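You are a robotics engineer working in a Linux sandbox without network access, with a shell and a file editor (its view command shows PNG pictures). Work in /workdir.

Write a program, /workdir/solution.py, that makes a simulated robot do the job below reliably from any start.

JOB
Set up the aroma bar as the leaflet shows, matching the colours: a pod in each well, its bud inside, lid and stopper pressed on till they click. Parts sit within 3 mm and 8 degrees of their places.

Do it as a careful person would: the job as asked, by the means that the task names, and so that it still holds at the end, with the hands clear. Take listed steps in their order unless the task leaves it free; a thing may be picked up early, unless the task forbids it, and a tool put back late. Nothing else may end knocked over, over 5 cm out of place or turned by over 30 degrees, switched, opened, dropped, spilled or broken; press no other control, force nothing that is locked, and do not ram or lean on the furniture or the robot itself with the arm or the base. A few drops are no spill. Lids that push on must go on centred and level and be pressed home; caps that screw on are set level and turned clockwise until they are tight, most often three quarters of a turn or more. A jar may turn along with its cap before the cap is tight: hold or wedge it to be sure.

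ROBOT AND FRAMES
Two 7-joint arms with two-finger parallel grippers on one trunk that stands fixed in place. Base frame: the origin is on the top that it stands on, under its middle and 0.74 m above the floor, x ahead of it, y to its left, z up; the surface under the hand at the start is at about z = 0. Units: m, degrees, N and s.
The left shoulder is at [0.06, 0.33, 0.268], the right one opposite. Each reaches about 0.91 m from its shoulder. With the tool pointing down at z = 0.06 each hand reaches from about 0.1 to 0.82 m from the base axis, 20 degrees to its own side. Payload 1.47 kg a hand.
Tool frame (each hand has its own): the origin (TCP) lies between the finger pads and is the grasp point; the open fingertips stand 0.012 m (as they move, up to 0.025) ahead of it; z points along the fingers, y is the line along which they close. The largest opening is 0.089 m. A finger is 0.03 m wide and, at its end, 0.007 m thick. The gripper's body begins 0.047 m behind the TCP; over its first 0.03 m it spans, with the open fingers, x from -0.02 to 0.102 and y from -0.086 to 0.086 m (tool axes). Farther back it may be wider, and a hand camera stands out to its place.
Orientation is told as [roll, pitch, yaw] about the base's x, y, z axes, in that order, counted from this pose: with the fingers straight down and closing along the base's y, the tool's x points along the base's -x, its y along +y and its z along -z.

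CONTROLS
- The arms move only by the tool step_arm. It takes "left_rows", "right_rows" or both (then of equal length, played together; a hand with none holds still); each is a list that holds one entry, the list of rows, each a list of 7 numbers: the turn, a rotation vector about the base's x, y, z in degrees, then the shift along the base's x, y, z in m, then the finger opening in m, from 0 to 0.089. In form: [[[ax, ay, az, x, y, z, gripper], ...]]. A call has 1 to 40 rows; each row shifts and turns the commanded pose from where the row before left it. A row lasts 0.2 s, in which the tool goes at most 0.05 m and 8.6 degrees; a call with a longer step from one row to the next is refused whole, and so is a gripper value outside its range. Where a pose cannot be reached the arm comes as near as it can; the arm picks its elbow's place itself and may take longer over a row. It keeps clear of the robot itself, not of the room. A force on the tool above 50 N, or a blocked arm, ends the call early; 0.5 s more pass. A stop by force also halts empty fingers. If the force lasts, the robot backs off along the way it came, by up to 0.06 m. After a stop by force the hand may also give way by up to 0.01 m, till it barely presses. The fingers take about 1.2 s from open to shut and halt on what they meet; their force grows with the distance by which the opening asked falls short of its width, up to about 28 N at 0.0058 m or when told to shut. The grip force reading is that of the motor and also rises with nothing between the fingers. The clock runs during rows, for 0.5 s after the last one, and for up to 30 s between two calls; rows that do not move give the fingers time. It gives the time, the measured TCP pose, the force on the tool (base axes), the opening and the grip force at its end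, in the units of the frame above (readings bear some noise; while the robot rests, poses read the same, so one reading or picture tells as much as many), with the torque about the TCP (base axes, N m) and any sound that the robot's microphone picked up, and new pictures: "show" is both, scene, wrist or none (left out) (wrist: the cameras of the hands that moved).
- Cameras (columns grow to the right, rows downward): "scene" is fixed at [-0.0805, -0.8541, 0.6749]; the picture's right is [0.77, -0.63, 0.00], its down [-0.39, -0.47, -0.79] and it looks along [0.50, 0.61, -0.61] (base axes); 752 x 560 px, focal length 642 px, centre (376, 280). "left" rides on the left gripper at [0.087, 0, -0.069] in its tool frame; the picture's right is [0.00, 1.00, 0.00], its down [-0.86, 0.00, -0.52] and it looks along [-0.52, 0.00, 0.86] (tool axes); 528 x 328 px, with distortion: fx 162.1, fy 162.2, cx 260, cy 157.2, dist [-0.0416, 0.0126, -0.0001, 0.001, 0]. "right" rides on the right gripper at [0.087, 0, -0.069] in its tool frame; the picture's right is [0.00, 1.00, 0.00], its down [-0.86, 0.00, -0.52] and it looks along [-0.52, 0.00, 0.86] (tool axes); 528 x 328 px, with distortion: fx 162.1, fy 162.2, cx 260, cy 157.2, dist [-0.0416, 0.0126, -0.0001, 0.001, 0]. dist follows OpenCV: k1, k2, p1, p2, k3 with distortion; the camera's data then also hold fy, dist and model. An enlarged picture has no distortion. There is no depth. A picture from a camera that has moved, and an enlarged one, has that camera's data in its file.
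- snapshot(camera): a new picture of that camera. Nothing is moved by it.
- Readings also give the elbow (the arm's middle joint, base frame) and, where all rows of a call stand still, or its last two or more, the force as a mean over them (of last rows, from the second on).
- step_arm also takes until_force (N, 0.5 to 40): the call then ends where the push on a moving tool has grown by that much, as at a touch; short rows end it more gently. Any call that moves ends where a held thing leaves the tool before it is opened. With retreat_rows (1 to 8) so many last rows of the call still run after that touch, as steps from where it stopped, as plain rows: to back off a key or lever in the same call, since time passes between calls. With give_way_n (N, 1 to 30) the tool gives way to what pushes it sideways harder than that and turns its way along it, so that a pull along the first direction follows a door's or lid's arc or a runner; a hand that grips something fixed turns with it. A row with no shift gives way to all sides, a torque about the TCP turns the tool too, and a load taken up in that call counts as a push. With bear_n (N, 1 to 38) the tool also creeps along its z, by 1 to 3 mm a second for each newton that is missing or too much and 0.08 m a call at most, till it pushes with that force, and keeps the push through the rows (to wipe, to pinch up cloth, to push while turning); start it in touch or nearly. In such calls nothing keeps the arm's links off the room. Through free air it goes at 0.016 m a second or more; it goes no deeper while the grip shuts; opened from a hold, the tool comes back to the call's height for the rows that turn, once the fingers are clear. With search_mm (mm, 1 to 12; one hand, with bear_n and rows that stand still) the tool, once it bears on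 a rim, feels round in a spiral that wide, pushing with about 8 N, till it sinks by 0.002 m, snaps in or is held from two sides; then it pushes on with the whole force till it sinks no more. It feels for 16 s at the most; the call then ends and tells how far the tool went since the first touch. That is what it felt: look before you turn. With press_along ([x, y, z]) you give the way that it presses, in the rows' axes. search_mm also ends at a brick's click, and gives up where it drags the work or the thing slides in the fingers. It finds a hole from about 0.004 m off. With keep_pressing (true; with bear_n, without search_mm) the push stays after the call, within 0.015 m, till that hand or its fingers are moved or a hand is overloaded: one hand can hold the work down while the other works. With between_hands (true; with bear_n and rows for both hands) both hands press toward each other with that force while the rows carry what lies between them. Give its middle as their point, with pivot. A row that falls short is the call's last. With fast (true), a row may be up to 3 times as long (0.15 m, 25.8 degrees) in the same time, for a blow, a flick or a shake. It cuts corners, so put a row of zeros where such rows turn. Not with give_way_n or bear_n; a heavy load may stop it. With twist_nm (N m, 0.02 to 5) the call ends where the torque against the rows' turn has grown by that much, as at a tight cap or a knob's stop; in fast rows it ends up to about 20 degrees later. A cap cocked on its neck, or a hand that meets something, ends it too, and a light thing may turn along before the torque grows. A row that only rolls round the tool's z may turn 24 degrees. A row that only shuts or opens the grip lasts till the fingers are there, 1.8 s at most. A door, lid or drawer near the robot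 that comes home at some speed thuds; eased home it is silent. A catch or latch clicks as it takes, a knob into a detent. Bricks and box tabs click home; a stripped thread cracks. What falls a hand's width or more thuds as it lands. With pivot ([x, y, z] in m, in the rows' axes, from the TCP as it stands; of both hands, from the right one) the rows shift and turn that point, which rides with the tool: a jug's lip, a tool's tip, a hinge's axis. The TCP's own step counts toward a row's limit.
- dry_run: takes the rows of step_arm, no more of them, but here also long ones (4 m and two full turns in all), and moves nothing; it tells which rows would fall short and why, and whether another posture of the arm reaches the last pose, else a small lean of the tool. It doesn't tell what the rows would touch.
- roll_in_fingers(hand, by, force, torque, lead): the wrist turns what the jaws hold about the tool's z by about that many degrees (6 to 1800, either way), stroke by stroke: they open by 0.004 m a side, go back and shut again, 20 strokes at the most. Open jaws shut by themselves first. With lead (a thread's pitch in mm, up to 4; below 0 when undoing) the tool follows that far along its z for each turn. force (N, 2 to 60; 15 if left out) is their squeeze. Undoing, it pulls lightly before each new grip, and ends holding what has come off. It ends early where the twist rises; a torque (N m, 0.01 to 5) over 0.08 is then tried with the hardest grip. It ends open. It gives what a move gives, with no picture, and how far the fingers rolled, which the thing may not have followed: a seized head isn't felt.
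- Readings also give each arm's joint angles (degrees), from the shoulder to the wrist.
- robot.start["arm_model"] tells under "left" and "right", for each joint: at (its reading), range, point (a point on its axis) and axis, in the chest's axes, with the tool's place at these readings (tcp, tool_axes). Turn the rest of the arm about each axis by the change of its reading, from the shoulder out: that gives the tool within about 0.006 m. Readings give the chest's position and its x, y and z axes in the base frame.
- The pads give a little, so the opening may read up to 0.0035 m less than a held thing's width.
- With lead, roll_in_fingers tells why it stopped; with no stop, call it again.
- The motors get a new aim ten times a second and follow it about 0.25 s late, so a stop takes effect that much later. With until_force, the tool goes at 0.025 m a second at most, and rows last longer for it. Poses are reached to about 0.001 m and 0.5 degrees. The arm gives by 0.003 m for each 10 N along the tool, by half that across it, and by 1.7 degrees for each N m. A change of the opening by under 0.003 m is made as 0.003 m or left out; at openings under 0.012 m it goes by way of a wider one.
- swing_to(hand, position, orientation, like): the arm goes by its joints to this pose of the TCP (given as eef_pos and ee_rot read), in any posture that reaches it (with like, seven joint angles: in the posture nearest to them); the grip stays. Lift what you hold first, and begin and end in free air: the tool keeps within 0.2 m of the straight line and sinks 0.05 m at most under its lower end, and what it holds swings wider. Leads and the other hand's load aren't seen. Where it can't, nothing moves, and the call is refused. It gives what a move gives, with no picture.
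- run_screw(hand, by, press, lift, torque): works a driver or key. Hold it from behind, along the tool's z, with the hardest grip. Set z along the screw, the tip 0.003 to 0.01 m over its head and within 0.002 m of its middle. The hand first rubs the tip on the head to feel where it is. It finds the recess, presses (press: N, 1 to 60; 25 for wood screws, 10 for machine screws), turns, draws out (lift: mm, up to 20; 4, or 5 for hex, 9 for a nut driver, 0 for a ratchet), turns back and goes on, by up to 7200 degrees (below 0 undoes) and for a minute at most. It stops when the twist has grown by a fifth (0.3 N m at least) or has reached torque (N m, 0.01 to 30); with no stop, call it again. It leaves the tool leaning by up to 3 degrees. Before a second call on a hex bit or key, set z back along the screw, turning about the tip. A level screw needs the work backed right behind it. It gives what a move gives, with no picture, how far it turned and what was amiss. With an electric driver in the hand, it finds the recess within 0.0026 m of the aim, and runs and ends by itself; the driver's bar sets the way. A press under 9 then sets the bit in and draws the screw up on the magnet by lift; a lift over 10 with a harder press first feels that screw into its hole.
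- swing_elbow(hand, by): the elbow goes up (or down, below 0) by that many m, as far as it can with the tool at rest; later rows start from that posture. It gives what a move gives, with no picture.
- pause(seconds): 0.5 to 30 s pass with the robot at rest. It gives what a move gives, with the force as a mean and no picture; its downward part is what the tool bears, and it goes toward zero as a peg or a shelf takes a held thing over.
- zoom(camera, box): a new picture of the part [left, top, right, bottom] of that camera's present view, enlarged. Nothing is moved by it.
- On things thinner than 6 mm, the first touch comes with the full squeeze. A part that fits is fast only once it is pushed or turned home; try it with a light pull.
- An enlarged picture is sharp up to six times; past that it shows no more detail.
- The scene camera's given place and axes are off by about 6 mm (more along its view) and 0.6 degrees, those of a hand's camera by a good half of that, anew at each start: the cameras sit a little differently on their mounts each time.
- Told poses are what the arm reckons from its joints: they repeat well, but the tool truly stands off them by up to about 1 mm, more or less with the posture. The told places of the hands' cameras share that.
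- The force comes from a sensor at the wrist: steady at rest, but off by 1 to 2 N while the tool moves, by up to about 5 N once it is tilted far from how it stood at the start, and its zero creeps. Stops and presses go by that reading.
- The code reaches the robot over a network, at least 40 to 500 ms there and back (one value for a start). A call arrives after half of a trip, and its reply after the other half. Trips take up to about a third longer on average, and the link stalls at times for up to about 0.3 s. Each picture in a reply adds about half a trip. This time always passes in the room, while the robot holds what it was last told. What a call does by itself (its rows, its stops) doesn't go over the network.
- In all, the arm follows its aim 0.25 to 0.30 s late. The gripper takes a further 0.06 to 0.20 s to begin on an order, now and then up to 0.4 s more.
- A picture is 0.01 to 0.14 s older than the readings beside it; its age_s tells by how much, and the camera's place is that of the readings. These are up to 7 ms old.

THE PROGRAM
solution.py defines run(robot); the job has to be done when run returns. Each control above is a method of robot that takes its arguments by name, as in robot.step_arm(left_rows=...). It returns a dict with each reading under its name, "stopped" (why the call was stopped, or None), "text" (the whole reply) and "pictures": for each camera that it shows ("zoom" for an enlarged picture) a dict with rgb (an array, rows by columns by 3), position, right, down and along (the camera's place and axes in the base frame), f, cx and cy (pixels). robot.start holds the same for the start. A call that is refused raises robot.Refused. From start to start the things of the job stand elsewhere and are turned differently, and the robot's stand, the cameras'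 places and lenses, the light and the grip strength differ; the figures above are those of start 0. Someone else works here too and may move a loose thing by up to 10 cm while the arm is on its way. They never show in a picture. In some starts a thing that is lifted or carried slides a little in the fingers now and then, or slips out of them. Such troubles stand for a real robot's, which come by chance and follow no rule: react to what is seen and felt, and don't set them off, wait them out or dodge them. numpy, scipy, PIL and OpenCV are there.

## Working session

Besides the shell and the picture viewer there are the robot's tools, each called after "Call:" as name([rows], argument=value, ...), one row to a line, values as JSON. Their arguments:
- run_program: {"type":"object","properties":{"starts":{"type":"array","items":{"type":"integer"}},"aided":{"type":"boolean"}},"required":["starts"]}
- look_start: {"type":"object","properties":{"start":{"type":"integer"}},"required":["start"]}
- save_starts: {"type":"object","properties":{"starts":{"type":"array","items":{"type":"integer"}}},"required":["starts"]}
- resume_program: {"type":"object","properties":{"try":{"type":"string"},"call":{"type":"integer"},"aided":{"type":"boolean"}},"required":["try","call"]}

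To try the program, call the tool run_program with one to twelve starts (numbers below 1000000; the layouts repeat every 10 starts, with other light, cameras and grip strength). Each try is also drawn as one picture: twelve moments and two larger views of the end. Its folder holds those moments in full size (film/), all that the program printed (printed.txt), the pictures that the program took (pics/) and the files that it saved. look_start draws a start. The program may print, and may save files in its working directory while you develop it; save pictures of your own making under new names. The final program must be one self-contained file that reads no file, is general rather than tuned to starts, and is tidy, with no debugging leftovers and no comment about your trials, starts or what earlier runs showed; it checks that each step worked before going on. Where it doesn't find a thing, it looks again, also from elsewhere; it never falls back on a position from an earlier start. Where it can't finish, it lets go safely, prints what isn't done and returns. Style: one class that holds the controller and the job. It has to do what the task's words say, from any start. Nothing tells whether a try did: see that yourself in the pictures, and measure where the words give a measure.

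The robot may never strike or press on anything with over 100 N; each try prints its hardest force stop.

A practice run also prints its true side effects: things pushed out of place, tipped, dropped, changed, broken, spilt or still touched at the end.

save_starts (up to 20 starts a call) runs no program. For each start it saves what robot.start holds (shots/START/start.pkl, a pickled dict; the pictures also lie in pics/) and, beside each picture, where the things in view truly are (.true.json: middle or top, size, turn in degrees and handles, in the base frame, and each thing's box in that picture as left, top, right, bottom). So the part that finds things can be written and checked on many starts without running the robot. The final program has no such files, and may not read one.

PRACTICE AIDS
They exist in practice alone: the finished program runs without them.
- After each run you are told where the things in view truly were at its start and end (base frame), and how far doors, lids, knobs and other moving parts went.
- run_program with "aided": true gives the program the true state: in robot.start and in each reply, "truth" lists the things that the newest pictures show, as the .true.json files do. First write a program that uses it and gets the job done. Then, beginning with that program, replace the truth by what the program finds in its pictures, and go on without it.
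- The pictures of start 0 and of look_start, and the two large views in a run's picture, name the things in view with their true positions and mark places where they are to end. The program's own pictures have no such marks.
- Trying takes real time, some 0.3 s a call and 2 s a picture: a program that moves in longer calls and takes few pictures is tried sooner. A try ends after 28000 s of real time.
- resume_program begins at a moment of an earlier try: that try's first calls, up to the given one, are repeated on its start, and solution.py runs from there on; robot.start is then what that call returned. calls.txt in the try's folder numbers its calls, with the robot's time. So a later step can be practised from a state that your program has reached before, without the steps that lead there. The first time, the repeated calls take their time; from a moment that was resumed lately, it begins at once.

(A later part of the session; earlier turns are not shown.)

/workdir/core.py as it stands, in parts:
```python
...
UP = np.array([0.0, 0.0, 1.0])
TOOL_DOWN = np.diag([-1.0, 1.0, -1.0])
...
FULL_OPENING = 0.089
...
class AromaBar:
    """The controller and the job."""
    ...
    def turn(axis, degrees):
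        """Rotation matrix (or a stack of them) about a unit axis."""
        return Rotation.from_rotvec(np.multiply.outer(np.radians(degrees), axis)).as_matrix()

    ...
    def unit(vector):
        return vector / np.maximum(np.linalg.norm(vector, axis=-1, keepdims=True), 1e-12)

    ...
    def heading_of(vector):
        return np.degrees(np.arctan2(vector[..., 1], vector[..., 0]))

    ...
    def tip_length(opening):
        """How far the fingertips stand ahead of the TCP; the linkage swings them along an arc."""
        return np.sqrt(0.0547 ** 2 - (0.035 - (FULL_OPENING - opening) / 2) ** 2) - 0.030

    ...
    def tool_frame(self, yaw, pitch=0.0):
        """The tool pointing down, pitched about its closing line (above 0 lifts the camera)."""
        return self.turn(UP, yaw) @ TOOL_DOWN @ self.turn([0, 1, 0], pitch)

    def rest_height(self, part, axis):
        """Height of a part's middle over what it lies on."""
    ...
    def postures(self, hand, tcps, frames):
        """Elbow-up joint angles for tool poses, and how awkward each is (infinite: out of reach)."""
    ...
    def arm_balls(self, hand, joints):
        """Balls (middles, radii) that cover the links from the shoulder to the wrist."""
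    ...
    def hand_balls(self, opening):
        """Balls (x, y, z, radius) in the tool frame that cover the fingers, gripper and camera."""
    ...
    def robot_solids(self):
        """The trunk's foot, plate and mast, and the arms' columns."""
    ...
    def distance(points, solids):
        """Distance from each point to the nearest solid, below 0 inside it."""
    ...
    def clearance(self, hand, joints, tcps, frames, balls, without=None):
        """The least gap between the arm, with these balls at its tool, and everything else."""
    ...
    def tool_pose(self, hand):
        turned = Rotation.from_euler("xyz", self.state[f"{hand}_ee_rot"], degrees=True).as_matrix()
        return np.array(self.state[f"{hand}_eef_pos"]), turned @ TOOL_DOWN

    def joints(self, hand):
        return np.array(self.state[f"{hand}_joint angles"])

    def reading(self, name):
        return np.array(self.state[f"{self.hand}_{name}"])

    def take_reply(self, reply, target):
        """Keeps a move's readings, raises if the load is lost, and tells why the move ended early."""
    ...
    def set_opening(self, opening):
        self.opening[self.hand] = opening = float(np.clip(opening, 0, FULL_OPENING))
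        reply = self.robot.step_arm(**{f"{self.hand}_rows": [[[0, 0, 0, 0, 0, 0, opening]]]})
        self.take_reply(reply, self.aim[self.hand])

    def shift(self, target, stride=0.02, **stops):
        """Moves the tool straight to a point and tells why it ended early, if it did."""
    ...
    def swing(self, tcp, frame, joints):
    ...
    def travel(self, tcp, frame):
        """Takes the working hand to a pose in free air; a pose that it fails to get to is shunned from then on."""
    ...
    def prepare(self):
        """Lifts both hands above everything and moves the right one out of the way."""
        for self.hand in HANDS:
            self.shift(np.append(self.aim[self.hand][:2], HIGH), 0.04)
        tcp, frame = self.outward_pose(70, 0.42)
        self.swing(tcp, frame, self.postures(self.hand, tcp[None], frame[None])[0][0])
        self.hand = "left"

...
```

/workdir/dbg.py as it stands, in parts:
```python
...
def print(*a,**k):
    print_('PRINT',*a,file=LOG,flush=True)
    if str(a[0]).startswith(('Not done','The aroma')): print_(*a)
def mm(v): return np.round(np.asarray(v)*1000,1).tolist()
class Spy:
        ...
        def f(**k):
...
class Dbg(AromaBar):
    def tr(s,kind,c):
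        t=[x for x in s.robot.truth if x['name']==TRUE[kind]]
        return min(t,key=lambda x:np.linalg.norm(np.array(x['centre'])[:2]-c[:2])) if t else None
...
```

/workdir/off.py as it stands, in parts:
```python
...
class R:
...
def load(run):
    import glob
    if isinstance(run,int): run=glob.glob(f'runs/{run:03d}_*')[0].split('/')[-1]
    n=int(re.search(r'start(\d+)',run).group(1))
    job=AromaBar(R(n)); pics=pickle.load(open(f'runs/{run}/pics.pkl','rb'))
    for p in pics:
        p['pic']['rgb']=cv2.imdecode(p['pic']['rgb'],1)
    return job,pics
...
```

```bash
cd /workdir && sed -n '/INSTALLED orange stopper/,/Traceback/p' runs/027_start50/log.txt | cut -c1-220; echo; sed -n '/INSTALLED green lid/,/Traceback/p' runs/027_start53/log.txt | cut -c1-220; grep -A13 "survey cpu" runs/027_start53/log.txt | head -13 | grep lid
```

```text
[422 539s] INSTALLED orange stopper cpu 1.1
[427 545s] locate violet stopper [445.5, -234.2, 10.5] tilt 180 hd -160 sc 0.95 | err [-0.5, -0.2, -0.5] true tilt 180 yaw 177.0
[427 545s]   take right cost 4.2 tilt 50 -> 25 spot [-5.5, 0.0, 23.7] goal [340.0, -460.0, 11.9] [37.0, 29.0, 0.0, 122.0, -44.0, 69.0, 153.0]
[435 563s]   held [-5.7, -0.0, 24.0] ('true', [-5.0, -0.4, 23.9], 180) cmd 0.008 0.0192 27.9
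[439 568s]   grip  violet stopper was [-5.7, -0.0, 24.0] seen [-5.7, -0.3, 24.4] [-0.77 -0.    0.64] 0.82 ('true', [-5.0, -0.2, 24.0], 105) 0.0192 28.2
[442 575s]   lower [0.7, -0.7, -0.1]
[449 583s] locate violet stopper [338.6, -462.5, 10.0] tilt 90 hd 50 sc 0.96 | err [-0.4, 0.5, 0.0] true tilt 90 yaw 140.0
[449 583s]   take right cost 1.6 tilt 55 -> 35 spot [-4.0, 0.0, 27.7] goal [340.0, -460.0, 10.5] [3.0, 24.0, 0.0, 132.0, -39.0, 72.0, 162.0]
[457 599s]   held [-3.9, 0.0, 27.6] ('true', [-4.3, -0.2, 28.2], 90) cmd 0.008 0.0192 27.6
[460 603s]   grip  violet stopper was [-3.9, 0.0, 27.6] seen [-4.0, -0.3, 28.1] [-0.58 -0.02 -0.81] 0.83 ('true', [-4.4, 0.5, 27.3], 1) 0.0192 27.3
[463 611s]   lower [1.1, 0.1, 0.1]
[470 618s] locate violet stopper [341.0, -460.0, 10.5] tilt 0 hd 89 sc 0.97 | err [-0.0, -0.0, -0.5] true tilt 0 yaw 134.0
[470 618s]   take right cost 1.8 tilt 0 -> 0 spot [0.0, 0.0, 21.7] goal [328.7, -192.6, 77.5] [-25.0, -5.0, 0.0, 162.0, -0.0, 23.0, 50.0]
[477 631s]   held [-0.1, 0.0, 22.0] ('true', [0.3, -0.3, 22.0], 0) cmd 0.008 0.0192 25.3
[479 633s]   plinth [258.4, -127.3] 309.79 [0.67] ([0.259, -0.127, 0.014], -50.0)
[480 633s]   grip SLID violet stopper was [-0.1, 0.0, 22.0] seen [-1.1, -0.2, 22.9] [ 0.32  0.   -0.95] 0.88 ('true', [1.1, -0.4, 22.1], 0) 0.0192 25.6
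[482 634s]   plinth [258.2, -126.5] 309.85 [0.56] ([0.259, -0.127, 0.014], -50.0)
[483 634s]   grip  violet stopper was [-1.1, -0.0, 22.9] seen [-2.7, 0.1, 23.6] [ 0.31 -0.01 -0.95] 0.91 ('true', [-0.3, 0.0, 21.6], 18) 0.0192 25.7
[487 640s]   lower [-0.5, 1.0, 3.2]
[490 643s]   push 7 [0.5, -1.5, 0.4] z 0.1032 False
[497 649s]   seated violet stopper False [0.0, 0.2, 3.5] [328.5, -192.1, 81.0] tilt 6 hd 131 sc 0.75 | err [-0.5, -0.1, -0.0] true tilt 23 yaw 168.0
[498 649s]   plinth [258.3, -126.9] 309.88 [0.78] ([0.259, -0.127, 0.014], -50.0)
[498 649s]   find violet stopper 2 None
[502 653s]   find violet stopper 0 None
[519 682s]   plinth [258.9, -127.0] 309.76 [0.96 0.97 0.98 0.94] ([0.259, -0.127, 0.014], -50.0)
[519 682s] calib left [0.7, -2.1, 5.8] [ 0.32 -0.02  0.  ]
[533 701s]   find violet stopper 2 None
[571 754s] survey cpu 6.5 {'plinth': [0.258, -0.127, 309.9], 'leaflet': [0.543, -0.149, -93.25], 'block': [0.455, -0.309, 90.9], 'dish': [0.459, -0.095, 93.2]} [[0.66, 0.32], [-0.01, 0.41], [0.69, 0.21], [0.68, -0.62]]
    sv violet stopper [-367.9, 181.7, 10.5] tilt 0 hd -68 sc 0.40 | err [-575.9, 227.7, -67.5] true tilt 0 yaw 98.0
PRINT The violet stopper: there is no clear way for the arm.
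PRINT The violet stopper: there is no clear way for the arm.
PRINT The violet stopper: there is no clear way for the arm.
[609 812s] survey cpu 6.5 {'plinth': [0.259, -0.128, 309.6], 'leaflet': [0.543, -0.152, -92.9], 'block': [0.454, -0.312, 89.5], 'dish': [0.459, -0.094, 92.8]} [[0.65, 0.32], [0.69, 0.21]]
    sv violet stopper [697.4, -638.1, 10.5] tilt 0 hd 70 sc 0.40 | err [368.4, -446.1, -70.5] true tilt 23 yaw 168.0
[616 828s]   find violet stopper 2 None
[657 882s] survey cpu 6.5 {'plinth': [0.258, -0.127, 309.25], 'leaflet': [0.543, -0.152, -93.25], 'block': [0.454, -0.312, 87.7], 'dish': [0.459, -0.094, 93.2]} [[0.65, 0.32], [0.69, 0.21]]
    sv violet stopper [669.2, -632.6, 10.5] tilt 0 hd 78 sc 0.36 | err [340.2, -440.6, -70.5] true tilt 23 yaw 168.0
[663 891s]   find violet stopper 2 None
PRINT The violet stopper: it was not found.
[667 894s]   find violet stopper 2 None
[708 947s] survey cpu 6.5 {'plinth': [0.258, -0.127, 309.55], 'leaflet': [0.543, -0.154, -93.5], 'block': [0.455, -0.309, 90.15], 'dish': [0.459, -0.094, 93.15]} [[0.66, 0.32], [0.69, 0.21], [0.68, -0.62]]
    sv violet stopper None
PRINT The violet stopper: it was not found.
Traceback (most recent call last):

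[477 802s] INSTALLED green lid cpu 3.4
[477 802s]   find orange lid 0 None
[483 812s]   find orange lid 0 None
[487 817s]   find orange lid 0 None
[523 876s] survey cpu 7.0 {'plinth': [0.246, -0.205, 74.8], 'leaflet': [0.526, -0.027, -44.9], 'block': [0.543, -0.183, 133.0], 'dish': [0.34, 0.019, 130.25]} [[0.26, 0.42], [0.76, -0.19]]
    sv orange lid [333.4, 362.4, 7.0] tilt 0 hd 47 sc 0.41 | err [121.4, 656.4, -60.0] true tilt 0 yaw 166.0
    sv violet lid [415.1, -365.1, 7.0] tilt 0 hd 94 sc 0.73 | err [-0.9, 0.9, 0.0] true tilt 0 yaw -153.0
    sv green stopper [756.0, -364.8, 10.5] tilt 0 hd 58 sc 0.77 | err [-1.0, 1.2, -0.5] true tilt 0 yaw 103.0
    sv orange stopper [430.7, -78.7, 10.5] tilt 0 hd -170 sc 0.82 | err [-0.3, -1.7, -0.5] true tilt 0 yaw 165.0
    sv violet stopper [563.5, -399.6, 10.5] tilt 0 hd -155 sc 0.84 | err [-0.5, 1.4, -0.5] true tilt 0 yaw 29.0
[532 895s]   find orange lid 2 None
PRINT The orange lid: it was not found.
[536 900s]   find orange lid 2 None
[575 961s] survey cpu 7.0 {'plinth': [0.247, -0.204, 74.15], 'leaflet': [0.525, -0.026, -45.25], 'block': [0.543, -0.183, 134.05], 'dish': [0.341, 0.019, 130.3]} [[0.26, 0.42], [0.34, 0.37]]
    sv orange lid [763.6, -187.2, 7.0] tilt 0 hd 91 sc 0.40 | err [-2.4, -1.2, 0.0] true tilt 0 yaw -140.0
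    sv violet lid [415.1, -364.9, 7.0] tilt 0 hd 96 sc 0.73 | err [-0.9, 1.1, 0.0] true tilt 0 yaw -153.0
    sv green stopper [756.0, -364.8, 10.5] tilt 0 hd 75 sc 0.76 | err [-1.0, 1.2, -0.5] true tilt 0 yaw 103.0
    sv orange stopper [430.8, -79.0, 10.5] tilt 0 hd -159 sc 0.82 | err [-0.2, -2.0, -0.5] true tilt 0 yaw 165.0
    sv violet stopper [563.6, -399.5, 10.5] tilt 0 hd 8 sc 0.84 | err [-0.4, 1.5, -0.5] true tilt 0 yaw 29.0
[575 961s]   find orange lid 0 None
PRINT The orange lid: it was not found.
[575 961s]   find orange lid 0 None
PRINT The orange lid: there is no clear way for the arm.
[626 1051s] survey cpu 6.8 {'plinth': [0.247, -0.204, 74.75], 'leaflet': [0.526, -0.026, -44.9], 'block': [0.543, -0.184, 134.4], 'dish': [0.34, 0.02, 130.25]} [[0.26, 0.42], [0.34, 0.37], [0.76, -0.19]]
    sv orange lid None
    sv violet lid [415.1, -365.0, 7.0] tilt 0 hd 91 sc 0.73 | err [-0.9, 1.0, 0.0] true tilt 0 yaw -153.0
    sv green stopper [755.9, -364.9, 10.5] tilt 0 hd 51 sc 0.76 | err [-1.1, 1.1, -0.5] true tilt 0 yaw 103.0
    sv orange stopper [429.5, -77.4, 10.5] tilt 0 hd -81 sc 0.79 | err [-1.5, -0.4, -0.5] true tilt 0 yaw 165.0
    sv violet stopper [563.5, -399.5, 10.5] tilt 0 hd -162 sc 0.84 | err [-0.5, 1.5, -0.5] true tilt 0 yaw 29.0
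[662 1115s] survey cpu 7.1 {'plinth': [0.247, -0.204, 74.5], 'leaflet': [0.524, -0.025, -45.2], 'block': [0.543, -0.182, 132.6], 'dish': [0.337, 0.022, 130.95]} [[0.26, 0.42], [0.34, 0.37], [0.76, -0.19]]
    sv orange lid None
    sv violet lid [415.2, -364.9, 7.0] tilt 0 hd 93 sc 0.73 | err [-0.8, 1.1, 0.0] true tilt 0 yaw -153.0
    sv green stopper [756.1, -364.9, 10.5] tilt 0 hd 84 sc 0.76 | err [-0.9, 1.1, -0.5] true tilt 0 yaw 103.0
    sv orange stopper [430.8, -78.8, 10.5] tilt 0 hd 176 sc 0.82 | err [-0.2, -1.8, -0.5] true tilt 0 yaw 165.0
    sv violet stopper [563.7, -399.4, 10.5] tilt 0 hd -1 sc 0.84 | err [-0.3, 1.6, -0.5] true tilt 0 yaw 29.0
PRINT The orange lid: it was not found.
[698 1173s] survey cpu 6.8 {'plinth': [0.247, -0.204, 74.5], 'leaflet': [0.525, -0.026, -45.2], 'block': [0.543, -0.183, 133.7], 'dish': [0.337, 0.023, 130.9]} [[0.26, 0.42], [0.34, 0.38], [0.76, -0.19]]
    sv orange lid None
    sv violet lid [415.0, -365.1, 7.0] tilt 0 hd 84 sc 0.73 | err [-1.0, 0.9, 0.0] true tilt 0 yaw -153.0
    sv green stopper [755.8, -365.0, 10.5] tilt 0 hd 63 sc 0.76 | err [-1.2, 1.0, -0.5] true tilt 0 yaw 103.0
    sv orange stopper [430.9, -78.7, 10.5] tilt 0 hd 160 sc 0.82 | err [-0.1, -1.7, -0.5] true tilt 0 yaw 165.0
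    sv violet stopper [563.4, -399.7, 10.5] tilt 0 hd 0 sc 0.84 | err [-0.6, 1.3, -0.5] true tilt 0 yaw 29.0
PRINT The orange lid: it was not found.
Traceback (most recent call last):
```

```bash
cd /workdir && sed -n '/INSTALLED violet pod/,/Traceback/p' runs/027_start54/log.txt | grep -v "sv .*\(lid\|stopper\)" | cut -c1-220; echo; sed -n '/INSTALLED orange pod/,/Traceback/p' runs/027_start58/log.txt | grep -v "    sv" | cut -c1-420 | head -6; grep -B3 -A4 "no clear" runs/027_start57/log.txt | cut -c1-220; grep -B3 -A3 "did not close" runs/027_start5[29]/log.txt | cut -c24-220
```

```text
[136 197s] INSTALLED violet pod cpu 1.2
[140 202s] locate green bud [402.8, -74.3, 14.0] tilt 90 hd 26 sc 0.79 | err [-1.2, 0.7, -0.0] true tilt 0 yaw 28.0
[140 202s]   take right cost 5.5 tilt 20 -> 20 spot [4.5, 0.0, 22.2] goal [216.9, -348.2, 73.5] [35.0, 24.0, 0.0, 117.0, 4.0, 58.0, 6.0]
[149 221s]   held [4.0, -0.0, 22.3] ('true', [4.5, 0.5, 22.5], 0) cmd 0.0199 0.0207 2.3
[152 224s]   plinth [306.5, -314.8] 27.61 [0.95] ([0.307, -0.314, 0.014], 28.0)
[153 224s]   grip SLID green bud was [4.0, -0.0, 22.3] seen [2.3, -0.4, 19.5] [ 1.   -0.01 -0.02] 0.84 ('true', [4.3, 0.3, 22.0], 0) 0.0207 2.7
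PRINT The green bud: its place cannot be reached with this grip.
[155 227s]   grip  green bud was [2.3, -0.0, 19.5] seen [1.0, -0.4, 23.3] [ 1.   -0.   -0.07] 0.86 ('true', [5.3, 0.8, 22.9], 19) 0.0207 2.5
[158 234s]   lower [0.2, 0.2, 4.4]
[165 243s] locate green bud [205.9, -56.0, 10.0] tilt 90 hd 24 sc 0.83 | err [-1.1, 0.0, 0.0] true tilt 0 yaw 26.0
[165 243s]   take right cost 4.1 tilt 20 -> 20 spot [4.5, 0.0, 22.2] goal [216.7, -348.2, 73.5] [56.0, 6.0, 0.0, 146.0, 15.0, 46.0, 20.0]
[176 263s]   held [4.3, 0.0, 22.5] ('true', [5.4, -0.0, 21.4], 0) cmd 0.0193 0.0204 3.7
[178 265s]   plinth [306.4, -314.7] 27.63 [0.95] ([0.307, -0.314, 0.014], 28.0)
[179 265s]   grip  green bud was [4.3, 0.0, 22.5] seen [2.7, -0.7, 20.6] [ 1.   -0.   -0.07] 0.81 ('true', [5.1, -0.3, 21.6], 0) 0.0204 3.3
[188 281s]   budtop green bud [6.8, 3.3, 67.0] (13.4, 1741, array([55., 56., 67., 67.]), 0.56) ([9.4, 4.2, 10.0], 61, [0.032, 0.073])
[188 281s] locate green bud [223.5, -344.9, 53.0] tilt 0 hd 0 sc 0.00 | err [-2.5, -0.9, 0.0] true tilt 61 yaw 27.0
PRINT The green bud: it stands on end in its pod, out of reach.
[192 284s]   budtop green bud [6.8, 3.4, 67.0] (13.3, 1751, array([55., 56., 67., 67.]), 0.56) ([9.4, 4.2, 10.0], 61, [0.032, 0.073])
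[192 284s] locate green bud [223.4, -344.7, 53.0] tilt 0 hd 0 sc 0.00 | err [-2.6, -0.7, 0.0] true tilt 61 yaw 27.0
PRINT The green bud: it stands on end in its pod, out of reach.
[228 333s] survey cpu 8.5 {'plinth': [0.307, -0.315, 27.5], 'leaflet': [0.522, -0.04, -49.1], 'block': [0.542, -0.188, 134.75], 'dish': [0.364, -0.033, 128.2]} [[0.34, 0.35]]
    sv green bud [246.0, 419.4, 10.0] tilt 90 hd 31 sc 0.56 | err [-87.0, 404.4, -4.0] true tilt 0 yaw 40.0
    sv orange bud [328.4, 11.3, 14.0] tilt 90 hd 43 sc 0.75 | err [-4.6, -3.7, -0.0] true tilt 0 yaw 40.0
    sv violet bud [361.8, -33.4, 14.0] tilt 90 hd 48 sc 0.76 | err [-7.2, -3.4, -0.0] true tilt 0 yaw 52.0
[242 359s]   plinth [306.1, -314.7] 27.59 [0.95 0.96 0.96 0.96] ([0.307, -0.314, 0.014], 28.0)
[242 359s] calib left [-1.4, -0.1, 2.8] [ 0.47 -0.28 -0.39]
[249 368s]   find green bud 2 None
[262 387s]   find green bud 2 None
[272 402s]   find green bud 2 None
[310 457s] survey cpu 8.2 {'plinth': [0.307, -0.315, 27.1], 'leaflet': [0.521, -0.038, -49.0], 'block': [0.546, -0.18, 133.7], 'dish': [0.368, -0.031, 128.15]} [[0.34, 0.35]]
    sv green bud [252.1, 385.8, 10.0] tilt 90 hd -16 sc 0.51 | err [-80.9, 370.8, -4.0] true tilt 0 yaw 40.0
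    sv orange bud [331.9, 12.9, 14.0] tilt 90 hd 47 sc 0.74 | err [-1.1, -2.1, -0.0] true tilt 0 yaw 40.0
    sv violet bud [366.6, -32.0, 14.0] tilt 90 hd 49 sc 0.74 | err [-2.4, -2.0, -0.0] true tilt 0 yaw 52.0
[317 470s]   find green bud 2 None
PRINT The green bud: it was not found.
[321 475s]   find green bud 2 None
REFUSED swing_to {'hand': 'left', 'position': [0.20978244657110573, 0.3108949596937436, 0.21000000000037183], 'orientation': [0.0, 0.0, -120.00000000000001], 'like': [7.379003826879193, -75.43326863437831, 0.0, 167.67455
PRINT The green bud: it found no way there; nothing moved.
[325 480s]   find green bud 2 None
[333 492s]   find green bud 2 None
[342 505s]   find green bud 2 None
[378 550s] survey cpu 8.0 {'plinth': [0.306, -0.315, 27.8], 'leaflet': [0.521, -0.037, -49.05], 'block': [0.546, -0.18, 133.7], 'dish': [0.369, -0.031, 128.4]} [[0.34, 0.35]]
    sv green bud [276.6, 400.5, 10.0] tilt 90 hd 66 sc 0.58 | err [-56.4, 385.5, -4.0] true tilt 0 yaw 40.0
    sv orange bud [332.7, 13.6, 14.0] tilt 90 hd 42 sc 0.75 | err [-0.3, -1.4, -0.0] true tilt 0 yaw 40.0
    sv violet bud [366.6, -31.8, 14.0] tilt 90 hd 50 sc 0.74 | err [-2.4, -1.8, -0.0] true tilt 0 yaw 52.0
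[385 568s]   find green bud 2 None
PRINT The green bud: it was not found.
Traceback (most recent call last):

[113 185s] INSTALLED orange pod cpu 2.2
[131 219s]   plinth [253.1, -114.1] 305.97 [0.97 0.98 0.98 0.96] ([0.253, -0.114, 0.014], -54.0)
[131 219s] calib left [0.5, -3.7, -7.3] [ 0.19  0.11 -0.17]
REFUSED swing_to {'hand': 'left', 'position': [0.08033626399074534, 0.25642030422683654, 0.09502703395251567], 'orientation': [0.0, -29.999999999999993, 105.0], 'like': [74.78930156479522, -47.246969910835894, 0.0, 176.8489381458806, -0.10225127049971176, 80.40008386704238, -0.16978728622753797]} it found no way there; nothing moved
PRINT The violet pod: it found no way there; nothing moved.
REFUSED swing_to {'hand': 'left', 'position': [0.08033626399074534, 0.25642030422683654, 0.09502703395251567], 'orientation': [0.0, -29.999999999999993, 105.0], 'like': [74.78930156479522, -47.246969910835894, 0.0, 176.8489381458806, -0.10225127049971176, 80.40008386704238, -0.16978728622753797]} it found no way there; nothing moved
[213 312s] INSTALLED violet bud cpu 1.7
[218 320s] locate green lid [91.4, 113.6, 7.0] tilt 0 hd 4 sc 0.85 | err [0.4, -0.4, 0.0] true tilt 0 yaw -177.0
[218 320s]   take left cost 3.9 tilt 10 -> 10 spot [9.0, 0.0, 17.6] goal [279.4, 292.7, 67.0] [81.0, -16.0, 0.0, 172.0, 2.0, 34.0, 5.0]
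PRINT The green lid: there is no clear way for the arm.
[222 325s] locate green lid [91.3, 113.8, 7.0] tilt 0 hd -160 sc 0.86 | err [0.3, -0.2, 0.0] true tilt 0 yaw -177.0
[222 325s]   take left cost 4.1 tilt 10 -> 10 spot [-9.0, 0.0, 17.6] goal [279.4, 292.7, 67.0] [80.0, -16.0, 0.0, 172.0, 6.0, 33.0, -165.0]
[229 338s]   held [-9.1, 0.0, 17.5] ('true', [-8.7, -0.2, 17.2], 0) cmd 0.046 0.0576 27.8
[232 341s]   plinth [350.0, 358.4] 50.62 [0.74] ([0.349, 0.359, 0.014], 51.0)
t-[105 156s] INSTALLED orange pod cpu 1.5
t-[109 160s] locate violet pod [178.9, 87.4, 24.0] tilt 0 hd 87 sc 0.74 | err [-0.1, -0.6, 0.0] true tilt 0 yaw 101.0
t-[109 160s]   take right cost 1.2 tilt 0 -> 0 spot [0.0, 0.0, 13.5] goal [251.5, -163.6, 42.0] [74.0, 13.0, 0.0, 136.0, -0.0, 30.0, -61.0]
t:PRINT The violet pod: the fingers did not close on it properly.
t-[122 180s]   find violet pod 2 None
t-[130 189s] locate violet pod [210.3, 167.9, 24.0] tilt 0 hd 44 sc 0.63 | err [-0.7, -0.1, 0.0] true tilt 0 yaw 98.0
t-[130 189s]   take right cost 1.3 tilt 0 -> 0 spot [0.0, 0.0, 13.5] goal [251.5, -163.6, 42.0] [73.0, 26.0, 0.0, 117.0, -0.0, 37.0, 58.0]

t-[310 466s]   budtop orange bud [-2.2, 8.8, 60.0] (11.3, 1823, array([55., 58., 60., 61.]), 0.61) ([-2.0, 9.3, 9.0], 107, [0.029, 0.076])
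t-[310 466s] locate orange bud [269.8, -247.4, 46.0] tilt 0 hd 0 sc 0.00 | err [-0.2, -0.4, -6.0] true tilt 107 yaw 143.0
t-[310 466s]   take right cost 1.4 tilt 0 -> 35 spot [0.0, 0.0, 45.2] goal 0 [21.0, -42.0, 0.0, 174.0, 0.0, 48.0, -159.0]
t:PRINT The orange bud: the fingers did not close on it properly.
t-[367 546s]   budtop orange bud [-0.1, 4.0, 50.0] (12.7, 2224, array([49., 50., 50., 51.]), 0.83) ([0.0, 5.3, 1.0], 120, [0.029, 0.059])
t-[367 546s] locate orange bud [271.8, -252.3, 36.0] tilt 0 hd 0 sc 0.00 | err [-0.2, -1.3, -8.0] true tilt 120 yaw 154.0
t-[367 546s] INSTALLED orange bud cpu 7.0

t-    sv violet stopper [496.8, -207.4, 10.5] tilt 0 hd 27 sc 0.71 | err [-2.2, -0.4, -0.5] true tilt 0 yaw 160.0
t-[54 94s] locate green pod [122.6, -58.4, 24.0] tilt 0 hd 1 sc 0.74 | err [-0.4, -0.4, 0.0] true tilt 0 yaw -156.0
t-[54 94s]   take right cost 1.4 tilt 0 -> 0 spot [0.0, 0.0, 13.5] goal [275.3, -153.4, 42.0] [77.0, -12.0, 0.0, 168.0, 0.0, 24.0, -118.0]
t:PRINT The green pod: the fingers did not close on it properly.
t-[73 123s]   find green pod 2 None
t-[82 133s]   find green pod 2 [214.9, -59.9, 24.0] tilt 0 hd 1 sc 0.57 | err [-1.1, 0.1, 0.0] true tilt 0 yaw -154.0
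t-[82 133s] locate green pod [214.9, -59.9, 24.0] tilt 0 hd 1 sc 0.57 | err [-1.1, 0.1, 0.0] true tilt 0 yaw -154.0
```

```bash
cd /workdir
cat > T5.py <<'E'
class T(Dbg):
    def go(s,t,f):
        j,st=s.postures(s.hand,t[None],f[None])
        try: s.swing(t,f,j[0]);return 0
        except s.robot.Refused: return 1
    def run(s):
        rng=np.random.default_rng(int(abs(s.joints('right').sum())*10))
        s.prepare();s.hand='right';s.flats={'plinth':np.array([.259,-.127,-50.])}
        foot=s.arms['right'].point[0]*[1,1,0];data=[]
        trunk=rng.random()<0
        while len(data)<170:
            trunk=len(data)>=120
            b=rng.uniform(95,115) if trunk else -110
            r=rng.uniform(0.15,0.3) if trunk else rng.uniform(0.06,0.2)
            z=0.05+0.3*rng.random()**2;f=s.tool_frame(rng.uniform(0,360),rng.choice([0,0,10,-10,20,-20,30,-30]))
            t=foot+s.turn(UP,b)@[r,0,z];o=FULL_OPENING if len(data)%40<20 else 0.035
            j,st=s.postures('right',t[None],f[None]);g=s.clearance('right',j,t[None],f[None],s.hand_balls(o))[0]
            if not np.isfinite(st[0]) or not 0.003<g<0.06 or abs(j[0,6])>170: continue
            if s.opening['right']!=o: s.set_opening(o)
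            h=foot+s.turn(UP,60 if trunk else b)@[0.26,0,max(z,0.12)];hf=s.tool_frame(s.heading_of(f[:,1])-90+(60-b)*trunk)
            if not np.isfinite(s.postures('right',h[None],hf[None])[1][0]): continue
            s.travel(h,hf)
            bad=s.go(t,f)
            data.append(dict(t=t,f=f,o=o,j=j[0],bad=bad,got=s.joints('right'),err=np.linalg.norm(s.reading('eef_pos')-t),F=s.reading('wrist_force'),g=g,trunk=trunk))
            pickle.dump(data,open('data.pkl','wb'))
            assert np.linalg.norm(s.reading('wrist_force'))<12
            if not bad and s.go(h,hf): s.shift(h,until_force=8)
JOB=T
E
cat core.py dbg.py T5.py > solution.py
```

```text
(no output)
```

Call:
run_program(starts=[0,10], aided=true)

```text
start 0: the program ran to its end; ended at 1101 s after 514 calls; force stops 0; side effects: none; picture: runs/033_start0/film.png
truly, at the start (base frame, m): aroma plinth middle [0.259, -0.128, 0.014], turned -50.0 degrees; sample bud middle [0.463, -0.154, 0.014], turned -7.0 degrees; aroma pod middle [0.579, 0.163, 0.024], turned 42.0 degrees; sample bud middle [0.457, -0.04, 0.014], turned 5.0 degrees; aroma pod middle [0.483, 0.161, 0.024], turned 82.0 degrees; sample bud middle [0.46, -0.097, 0.014], turned 17.0 degrees; pod lid middle [0.259, -0.542, 0.007], turned 14.0 degrees; pod stopper middle [0.28, -0.424, 0.011], turned 68.0 degrees; pod lid middle [0.322, -0.348, 0.007], turned 71.0 degrees; pod stopper middle [0.483, -0.553, 0.011], turned 145.0 degrees; pod lid middle [0.449, -0.453, 0.007], turned -104.0 degrees; pod stopper middle [0.446, -0.234, 0.011], turned 177.0 degrees; stopper block middle [0.455, -0.315, 0.008], turned -90.0 degrees; leaflet middle [0.641, -0.158, 0.133], turned -93.0 degrees; sample dish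 middle [0.459, -0.097, 0.006], turned -87.0 degrees; flower tin middle [0.69, 0.21, 0.023], turned -118.0 degrees
truly, at the end (base frame, m): aroma plinth middle [0.259, -0.128, 0.014], turned -50.0 degrees; aroma pod middle [0.189, 0.075, 0.024], turned -90.0 degrees; sample bud middle [0.463, -0.154, 0.014], turned -7.0 degrees; aroma pod middle [0.579, 0.163, 0.024], turned 42.0 degrees; sample bud middle [0.457, -0.04, 0.014], turned 5.0 degrees; aroma pod middle [0.483, 0.161, 0.024], turned 82.0 degrees; sample bud middle [0.46, -0.097, 0.014], turned 17.0 degrees; pod lid middle [0.259, -0.542, 0.007], turned 14.0 degrees; pod stopper middle [0.28, -0.424, 0.011], turned 68.0 degrees; pod lid middle [0.322, -0.348, 0.007], turned 71.0 degrees; pod stopper middle [0.483, -0.553, 0.011], turned 145.0 degrees; pod lid middle [0.449, -0.453, 0.007], turned -104.0 degrees; pod stopper middle [0.446, -0.234, 0.011], turned 177.0 degrees; sample dish middle [0.459, -0.097, 0.006], turned -87.0 degrees; stopper block middle [0.455, -0.315, 0.008], turned -90.0 degrees; leaflet middle [0.641, -0.158, 0.133], turned -93.0 degrees

start 10: the program ran to its end; ended at 1071 s after 507 calls; force stops 0; side effects: none; picture: runs/033_start10/film.png
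truly, at the start (base frame, m): aroma plinth middle [0.259, -0.128, 0.014], turned -50.0 degrees; aroma pod middle [0.189, 0.075, 0.024], turned -90.0 degrees; sample bud middle [0.463, -0.155, 0.014], turned -7.0 degrees; aroma pod middle [0.579, 0.162, 0.024], turned 42.0 degrees; sample bud middle [0.457, -0.041, 0.014], turned 5.0 degrees; aroma pod middle [0.483, 0.161, 0.024], turned 82.0 degrees; sample bud middle [0.46, -0.097, 0.014], turned 17.0 degrees; pod lid middle [0.259, -0.542, 0.007], turned 14.0 degrees; pod stopper middle [0.28, -0.424, 0.011], turned 68.0 degrees; pod lid middle [0.322, -0.348, 0.007], turned 71.0 degrees; pod stopper middle [0.483, -0.553, 0.011], turned 145.0 degrees; pod lid middle [0.449, -0.453, 0.007], turned -104.0 degrees; pod stopper middle [0.446, -0.235, 0.011], turned 177.0 degrees; stopper block middle [0.455, -0.315, 0.008], turned -90.0 degrees; sample dish middle [0.459, -0.098, 0.006], turned -87.0 degrees; leaflet middle [0.641, -0.158, 0.133], turned -93.0 degrees
truly, at the end (base frame, m): aroma plinth middle [0.259, -0.128, 0.014], turned -50.0 degrees; aroma pod middle [0.189, 0.075, 0.024], turned -90.0 degrees; sample bud middle [0.463, -0.155, 0.014], turned -7.0 degrees; aroma pod middle [0.579, 0.162, 0.024], turned 42.0 degrees; sample bud middle [0.457, -0.041, 0.014], turned 5.0 degrees; aroma pod middle [0.483, 0.161, 0.024], turned 82.0 degrees; sample bud middle [0.46, -0.097, 0.014], turned 17.0 degrees; pod lid middle [0.259, -0.542, 0.007], turned 14.0 degrees; pod stopper middle [0.28, -0.424, 0.011], turned 68.0 degrees; pod lid middle [0.322, -0.348, 0.007], turned 71.0 degrees; pod stopper middle [0.483, -0.553, 0.011], turned 145.0 degrees; pod lid middle [0.449, -0.453, 0.007], turned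 -104.0 degrees; pod stopper middle [0.446, -0.235, 0.011], turned 177.0 degrees; sample dish middle [0.459, -0.098, 0.006], turned -87.0 degrees; stopper block middle [0.455, -0.315, 0.008], turned -90.0 degrees; leaflet middle [0.641, -0.158, 0.133], turned -93.0 degrees
```

```bash
cd /workdir && export OMP_NUM_THREADS=1 OPENBLAS_NUM_THREADS=1 && cat > selfc.py <<'E'
from off import *
job=AromaBar(R(0));D=sum((pickle.load(open(f'runs/033_start{s}/data.pkl','rb')) for s in (0,10)),[])
print(len(D),sum(d['bad'] for d in D))
rows=[]
for d in D:
    b=job.hand_balls(d['o']);tool=d['t']+b[:,:3]@d['f'].T
    L,r=job.arm_balls('right',d['j'][None]);L=L[0]
    rs=job.robot_solids()
    col=rs[5:6];fing=b[:,3]<0.012
    g=lambda P,R,S:(job.distance(P,S)-R).min()*1000
    pair=lambda P,R,Q,S:(np.linalg.norm(P[:,None]-Q,axis=2)-R[:,None]-S).min()*1000
    rows.append((d['trunk'],d['bad'],g(tool[fing],b[fing,3],rs),g(tool[~fing],b[~fing,3],rs),g(L[9:],r[9:],rs),pair(tool,b[:,3],L[:6],r[:6]),pair(L[9:15],r[9:15],L[:4],r[:4]),d['j'][1],d['j'][3],d['j'][5],np.abs(d['got']-d['j']).max()*(1-d['bad']),d['err']*1000*(1-d['bad'])))
A=np.array(rows,float);np.set_printoptions(linewidth=200,suppress=True,precision=0)
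print('trunk bad fing body wrist hand-sh wrist-sh q2 q4 q6 dq err')
print(A[A[:,1]==1]);ok=A[A[:,1]==0]
print('ok min',[ok[ok[:,0]==t].min(0) for t in (0,1)],ok.max(0))
o=ok[ok[:,10]>8];print(o[np.argsort(o[:,5])])
E
python3 selfc.py
```

```text
340 25
trunk bad fing body wrist hand-sh wrist-sh q2 q4 q6 dq err
[[  0.   1.  10.  14. 161.  -6. 162. -91. 146. 142.   0.   0.]
 [  0.   1.  29.  10.  87.  -2.  98. -82. 166.  93.   0.   0.]
 [  0.   1.  60.  12.  30. -24.  74. -94. 174. 103.   0.   0.]
 [  0.   1.  23.   5.  76. -14.  95. -72. 168.  99.   0.   0.]
 [  0.   1.  48.  10.  34. -10.  50. -71. 177.  82.   0.   0.]
 [  0.   1.  35.  11.  56.  46.  54. -80. 173.  92.   0.   0.]
 [  0.   1.   7.   5.  68.  14.  77. -68. 171.  97.   0.   0.]
 [  0.   1.  15.  16. 127. -17. 134. -85. 155. 110.   0.   0.]
 [  1.   1.  26.  14.  46. 154.  73. -16. 166.  57.   0.   0.]
 [  0.   1.  23.  36. 159.  -9. 157. -87. 148. 147.   0.   0.]
 [  0.   1.   9.  29. 146.  36. 149. -83. 152. 111.   0.   0.]
 [  0.   1.   8.  31. 173.  -9. 160. -75. 145. 134.   0.   0.]
 [  0.   1.  14.   7.  26.  63.  32. -57. 177.  87.   0.   0.]
 [  0.   1.  30.  36. 158. -15. 156. -89. 147. 148.   0.   0.]
 [  0.   1.  11.  37. 152.  24. 155. -83. 150. 114.   0.   0.]
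 [  0.   1.   6.  19. 135. -28. 139. -85. 152. 135.   0.   0.]
 [  0.   1.  35.   6.  14.  45.  57. -59. 178.  80.   0.   0.]
 [  0.   1.  27.  11. 108.  46. 106. -82. 162. 100.   0.   0.]
 [  0.   1.  27.  17. 104.  50. 100. -59. 161. 104.   0.   0.]
 [  0.   1.   3.  16. 158.  -1. 150. -70. 150. 111.   0.   0.]
 [  0.   1.  33.  16.  50. -14.  64. -71. 174.  85.   0.   0.]
 [  0.   1.  37.  12.  66.  36.  65. -91. 171.  93.   0.   0.]
 [  0.   1.   9.  29. 145.   5. 149. -85. 152. 113.   0.   0.]
 [  0.   1.  81.   5.  68.  51.  72. -71. 171.  80.   0.   0.]
 [  0.   1.  41.  19.  99.  53.  94. -87. 164.  98.   0.   0.]]
ok min [array([  0.,   0.,   6.,   4.,   3.,  -7.,  15., -97., 135.,  42.,   0.,   0.]), array([  1.,   0.,   3.,   4.,  -3.,   9.,  20., -81., 129.,  31.,   0.,   0.])] [  1.   0. 108. 125. 212. 187. 212.  -7. 178. 124.   8.   1.]
[]
```

```bash
cd /workdir && export OMP_NUM_THREADS=1 OPENBLAS_NUM_THREADS=1 && cat >> selfc.py <<'E'
print('====')
bad=A[:,1]==1
for mb in (10,15,20,25):
  for ms in (20,30,40,50):
    keep=(A[:,3]>mb)&(A[:,5]>ms)&(A[:,2]>0)
    print(mb,ms,'bad kept',(keep&bad).sum(),'ok lost',(~keep&~bad&(A[:,0]==0)).sum(),(~keep&~bad&(A[:,0]==1)).sum(),end=' | ')
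  print()
for pos,ori in (([0.0803,0.2564,0.095],[0,-30,105]),([0.1215,0.238,0.095],[0,30,-120]),([0.0578,0.222,0.095],[0,30,-30]),([0.2098,0.3109,0.21],[0,0,-120])):
    f=Rotation.from_euler('xyz',ori,degrees=True).as_matrix()@TOOL_DOWN;t=np.array(pos)
    j=job.postures('left',t[None],f[None])[0];b=job.hand_balls(0.089);tool=t+b[:,:3]@f.T;L,r=job.arm_balls('left',j);L=L[0];fing=b[:,3]<0.012
    print(g(tool[fing],b[fing,3],rs),g(tool[~fing],b[~fing,3],rs),g(L[9:],r[9:],rs),pair(tool,b[:,3],L[:6],r[:6]),j)
print([ (round(np.hypot(*(d['t']-job.arms['right'].point[0])[:2]),3),round(d['t'][2],3),d['j'][3].round()) for d in D if d['f'][2,2]<-0.999 and not d['bad'] and d['t'][2]<0.13 and not d['trunk']])
E
python3 selfc.py | sed -n '/====/,$p'
```

```text
====
10 20 bad kept 8 ok lost 13 12 | 10 30 bad kept 7 ok lost 28 13 | 10 40 bad kept 5 ok lost 43 15 | 10 50 bad kept 2 ok lost 72 17 | 
15 20 bad kept 4 ok lost 23 22 | 15 30 bad kept 3 ok lost 35 23 | 15 40 bad kept 2 ok lost 49 25 | 15 50 bad kept 1 ok lost 74 27 | 
20 20 bad kept 2 ok lost 37 30 | 20 30 bad kept 1 ok lost 45 31 | 20 40 bad kept 0 ok lost 58 33 | 20 50 bad kept 0 ok lost 77 35 | 
25 20 bad kept 2 ok lost 50 39 | 25 30 bad kept 1 ok lost 54 39 | 25 40 bad kept 0 ok lost 65 41 | 25 50 bad kept 0 ok lost 82 43 | 
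18.998523388611158 8.7052185107724 27.77059706961338 47.12116788682194 [[ 75. -47.   0. 177.  -0.  80.  -0.]]
2.517406680253351 9.027783102883983 17.43323141048968 -2.123875950750635 [[ 89. -47.   0. 178. -15.  77. 156.]]
0.7605063868446381 10.187691211799638 18.780890819486864 79.62981534197277 [[  60.  -47.    0.  177.   15.   77. -157.]]
35.20039841270862 14.693333232538762 90.29841967433174 19.153989277874906 [[  7. -75.   0. 168.   0.  88.  67.]]
[(np.float64(0.197), np.float64(0.12), np.float64(177.0))]
```

```bash
cd /workdir && cat > T3.py <<'E'
class T(Dbg):
    def rows(s,poses):
        p,fr=s.aim['left'],s.tool_pose('left')[1];rows=[]
        for t,f in poses:
            rows.append([*np.degrees(Rotation.from_matrix(f@fr.T).as_rotvec()),*(t-p),s.opening['left']]);p,fr=t,f
        e=s.take_reply(s.robot.step_arm(left_rows=[np.array(rows).tolist()],until_force=12),p);assert not e,e
    def get(s,kind,c):
        t=s.tr(kind,c);assert 0<t['centre'][2]<0.2,t
        return np.array(t['centre']),t
    def down(s,t,f,h=0.06,force=6):
        s.swing(t+h*UP,f,s.postures('left',(t+h*UP)[None],f[None])[0][0]);s.shift(t,0.005,until_force=force)
        assert np.linalg.norm(s.reading('eef_pos')-t)<0.006,'blocked'
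    def up(s,h=0.07): assert not s.shift(s.aim['left']+h*UP,0.025)
    def run(s):
        s.hand='left';P=np.array([.45,.27,.024]);F=s.tool_frame;rng=np.random.default_rng(int(abs(s.joints('right').sum())*10))
        s.shift(np.r_[s.aim['left'][:2],0.3]);s.travel(np.array([.42,.1,.25]),F(180));s.robot.snapshot(camera='left')
        c,_=s.get('pod',np.array([.483,.161]));h=0.018*UP
        spare=[s.get('bud',np.array([.46,y])) for y in (-.154,-.097,-.04)];b,bt=spare.pop()
        s.down(c+h,F(180));s.set_opening(.045);s.up();s.down(P+h,F(180));s.set_opening(.08);s.up()
        for it in range(36):
            v=['A0','B10','B20','C10','C20','E10'][it%6];a=int(v[1:]);yaw=(bt['yaw']-90)%180+90
            spot=np.array([0,0,.0177]) if v!='E10' else np.array([-0.0035,0,.0205])
            f=F(yaw,10*(v=='E10'));s.set_opening(.04);s.down(b-f@spot,f,0.07);s.set_opening(.021);ev=s.state['stopped'] or s.reading('grip_force')>4
            s.robot.pause(seconds=1.0);gf=[s.robot.pause(seconds=.5)['left_grip_force'] for _ in range(3)]
            for o in (.02,.019):
                if max(gf)<0.4: s.set_opening(.026);s.set_opening(o);gf=[s.robot.pause(seconds=.5)['left_grip_force'] for _ in range(3)]
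            s.up(0.09)
            f=F(rng.uniform(120,220))@s.turn([1,0,0] if v[0]=='C' else [0,1,0],a);t=P+0.08*UP;s.swing(t,f,s.postures('left',t[None],f[None])[0][0]);s.robot.snapshot(camera='left')
            c,_=s.get('pod',P);b,bt=s.get('bud',t);off=b-t;assert np.linalg.norm(off)<0.03,'lost'
            tips=np.array([(x,y,s.tip_length(.03)) for x in (-.015,.015) for y in (-.022,.022)])@f.T
            goal=np.r_[c[:2]+rng.normal(0,.001,2),.048+.0015+off[2]-tips[:,2].min()]-(v[0]=='C')*0.008*f[:,2]*[1,1,0]
            w=s.reading('width');s.down(goal-off,f,0.01,3)
            s.set_opening(.03);s.up(0.06)
            b,bt=s.get('bud',c);c,_=s.get('pod',P);s.L('DROP',v,'z',b[2],bt['tilt'],mm(b-c)[:2],'gf',gf,w,s.opening['left'],'from',mm(goal[2]),'EV'*bool(ev))
            if b[2]<0.02: continue
            f=F(90,-55);spot=np.array([0,0,.0215])-0.008*f[2];s.set_opening(.08);s.down(c-f@spot,f,0.06);s.set_opening(.045);s.up(0.015)
            ax=f.T@UP;out=s.unit(F(90,35)@ax*[1,1,0]);pod=s.parts[0]
            at=lambda p,d,e=0.004:(P*[1,1,0]+d*out+(s.rest_height(pod,F(90,p)@ax)+e)*UP-F(90,p)@spot,F(90,p))
            s.rows([at(p,d,0.012) for p,d in zip(np.linspace(-48,25,12),np.linspace(0,0.09,12))]+[at(p,0.09) for p in np.linspace(28,64,10)]+[at(64,d,e) for d,e in zip(np.linspace(0.085,0.03,6),np.linspace(.004,.02,6))])
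            s.rows([at(p,0.01,0.025) for p in np.linspace(57,-55,15)])
            s.down(P-f@spot,f,0.02);s.set_opening(.08);s.up()
            t=P+0.08*out+0.13*UP;s.travel(t,F(180));s.robot.snapshot(camera='left');b,bt=s.get('bud',P)
            assert np.linalg.norm((b-P)[:2])>0.03,('still inside',bt)
            if not (b[2]<0.012 and 0.06<np.linalg.norm((b-P)[:2])<0.25): b,bt=spare.pop()
JOB=T
E
cat core.py dbg.py T3.py > solution.py
```

```text
(no output)
```

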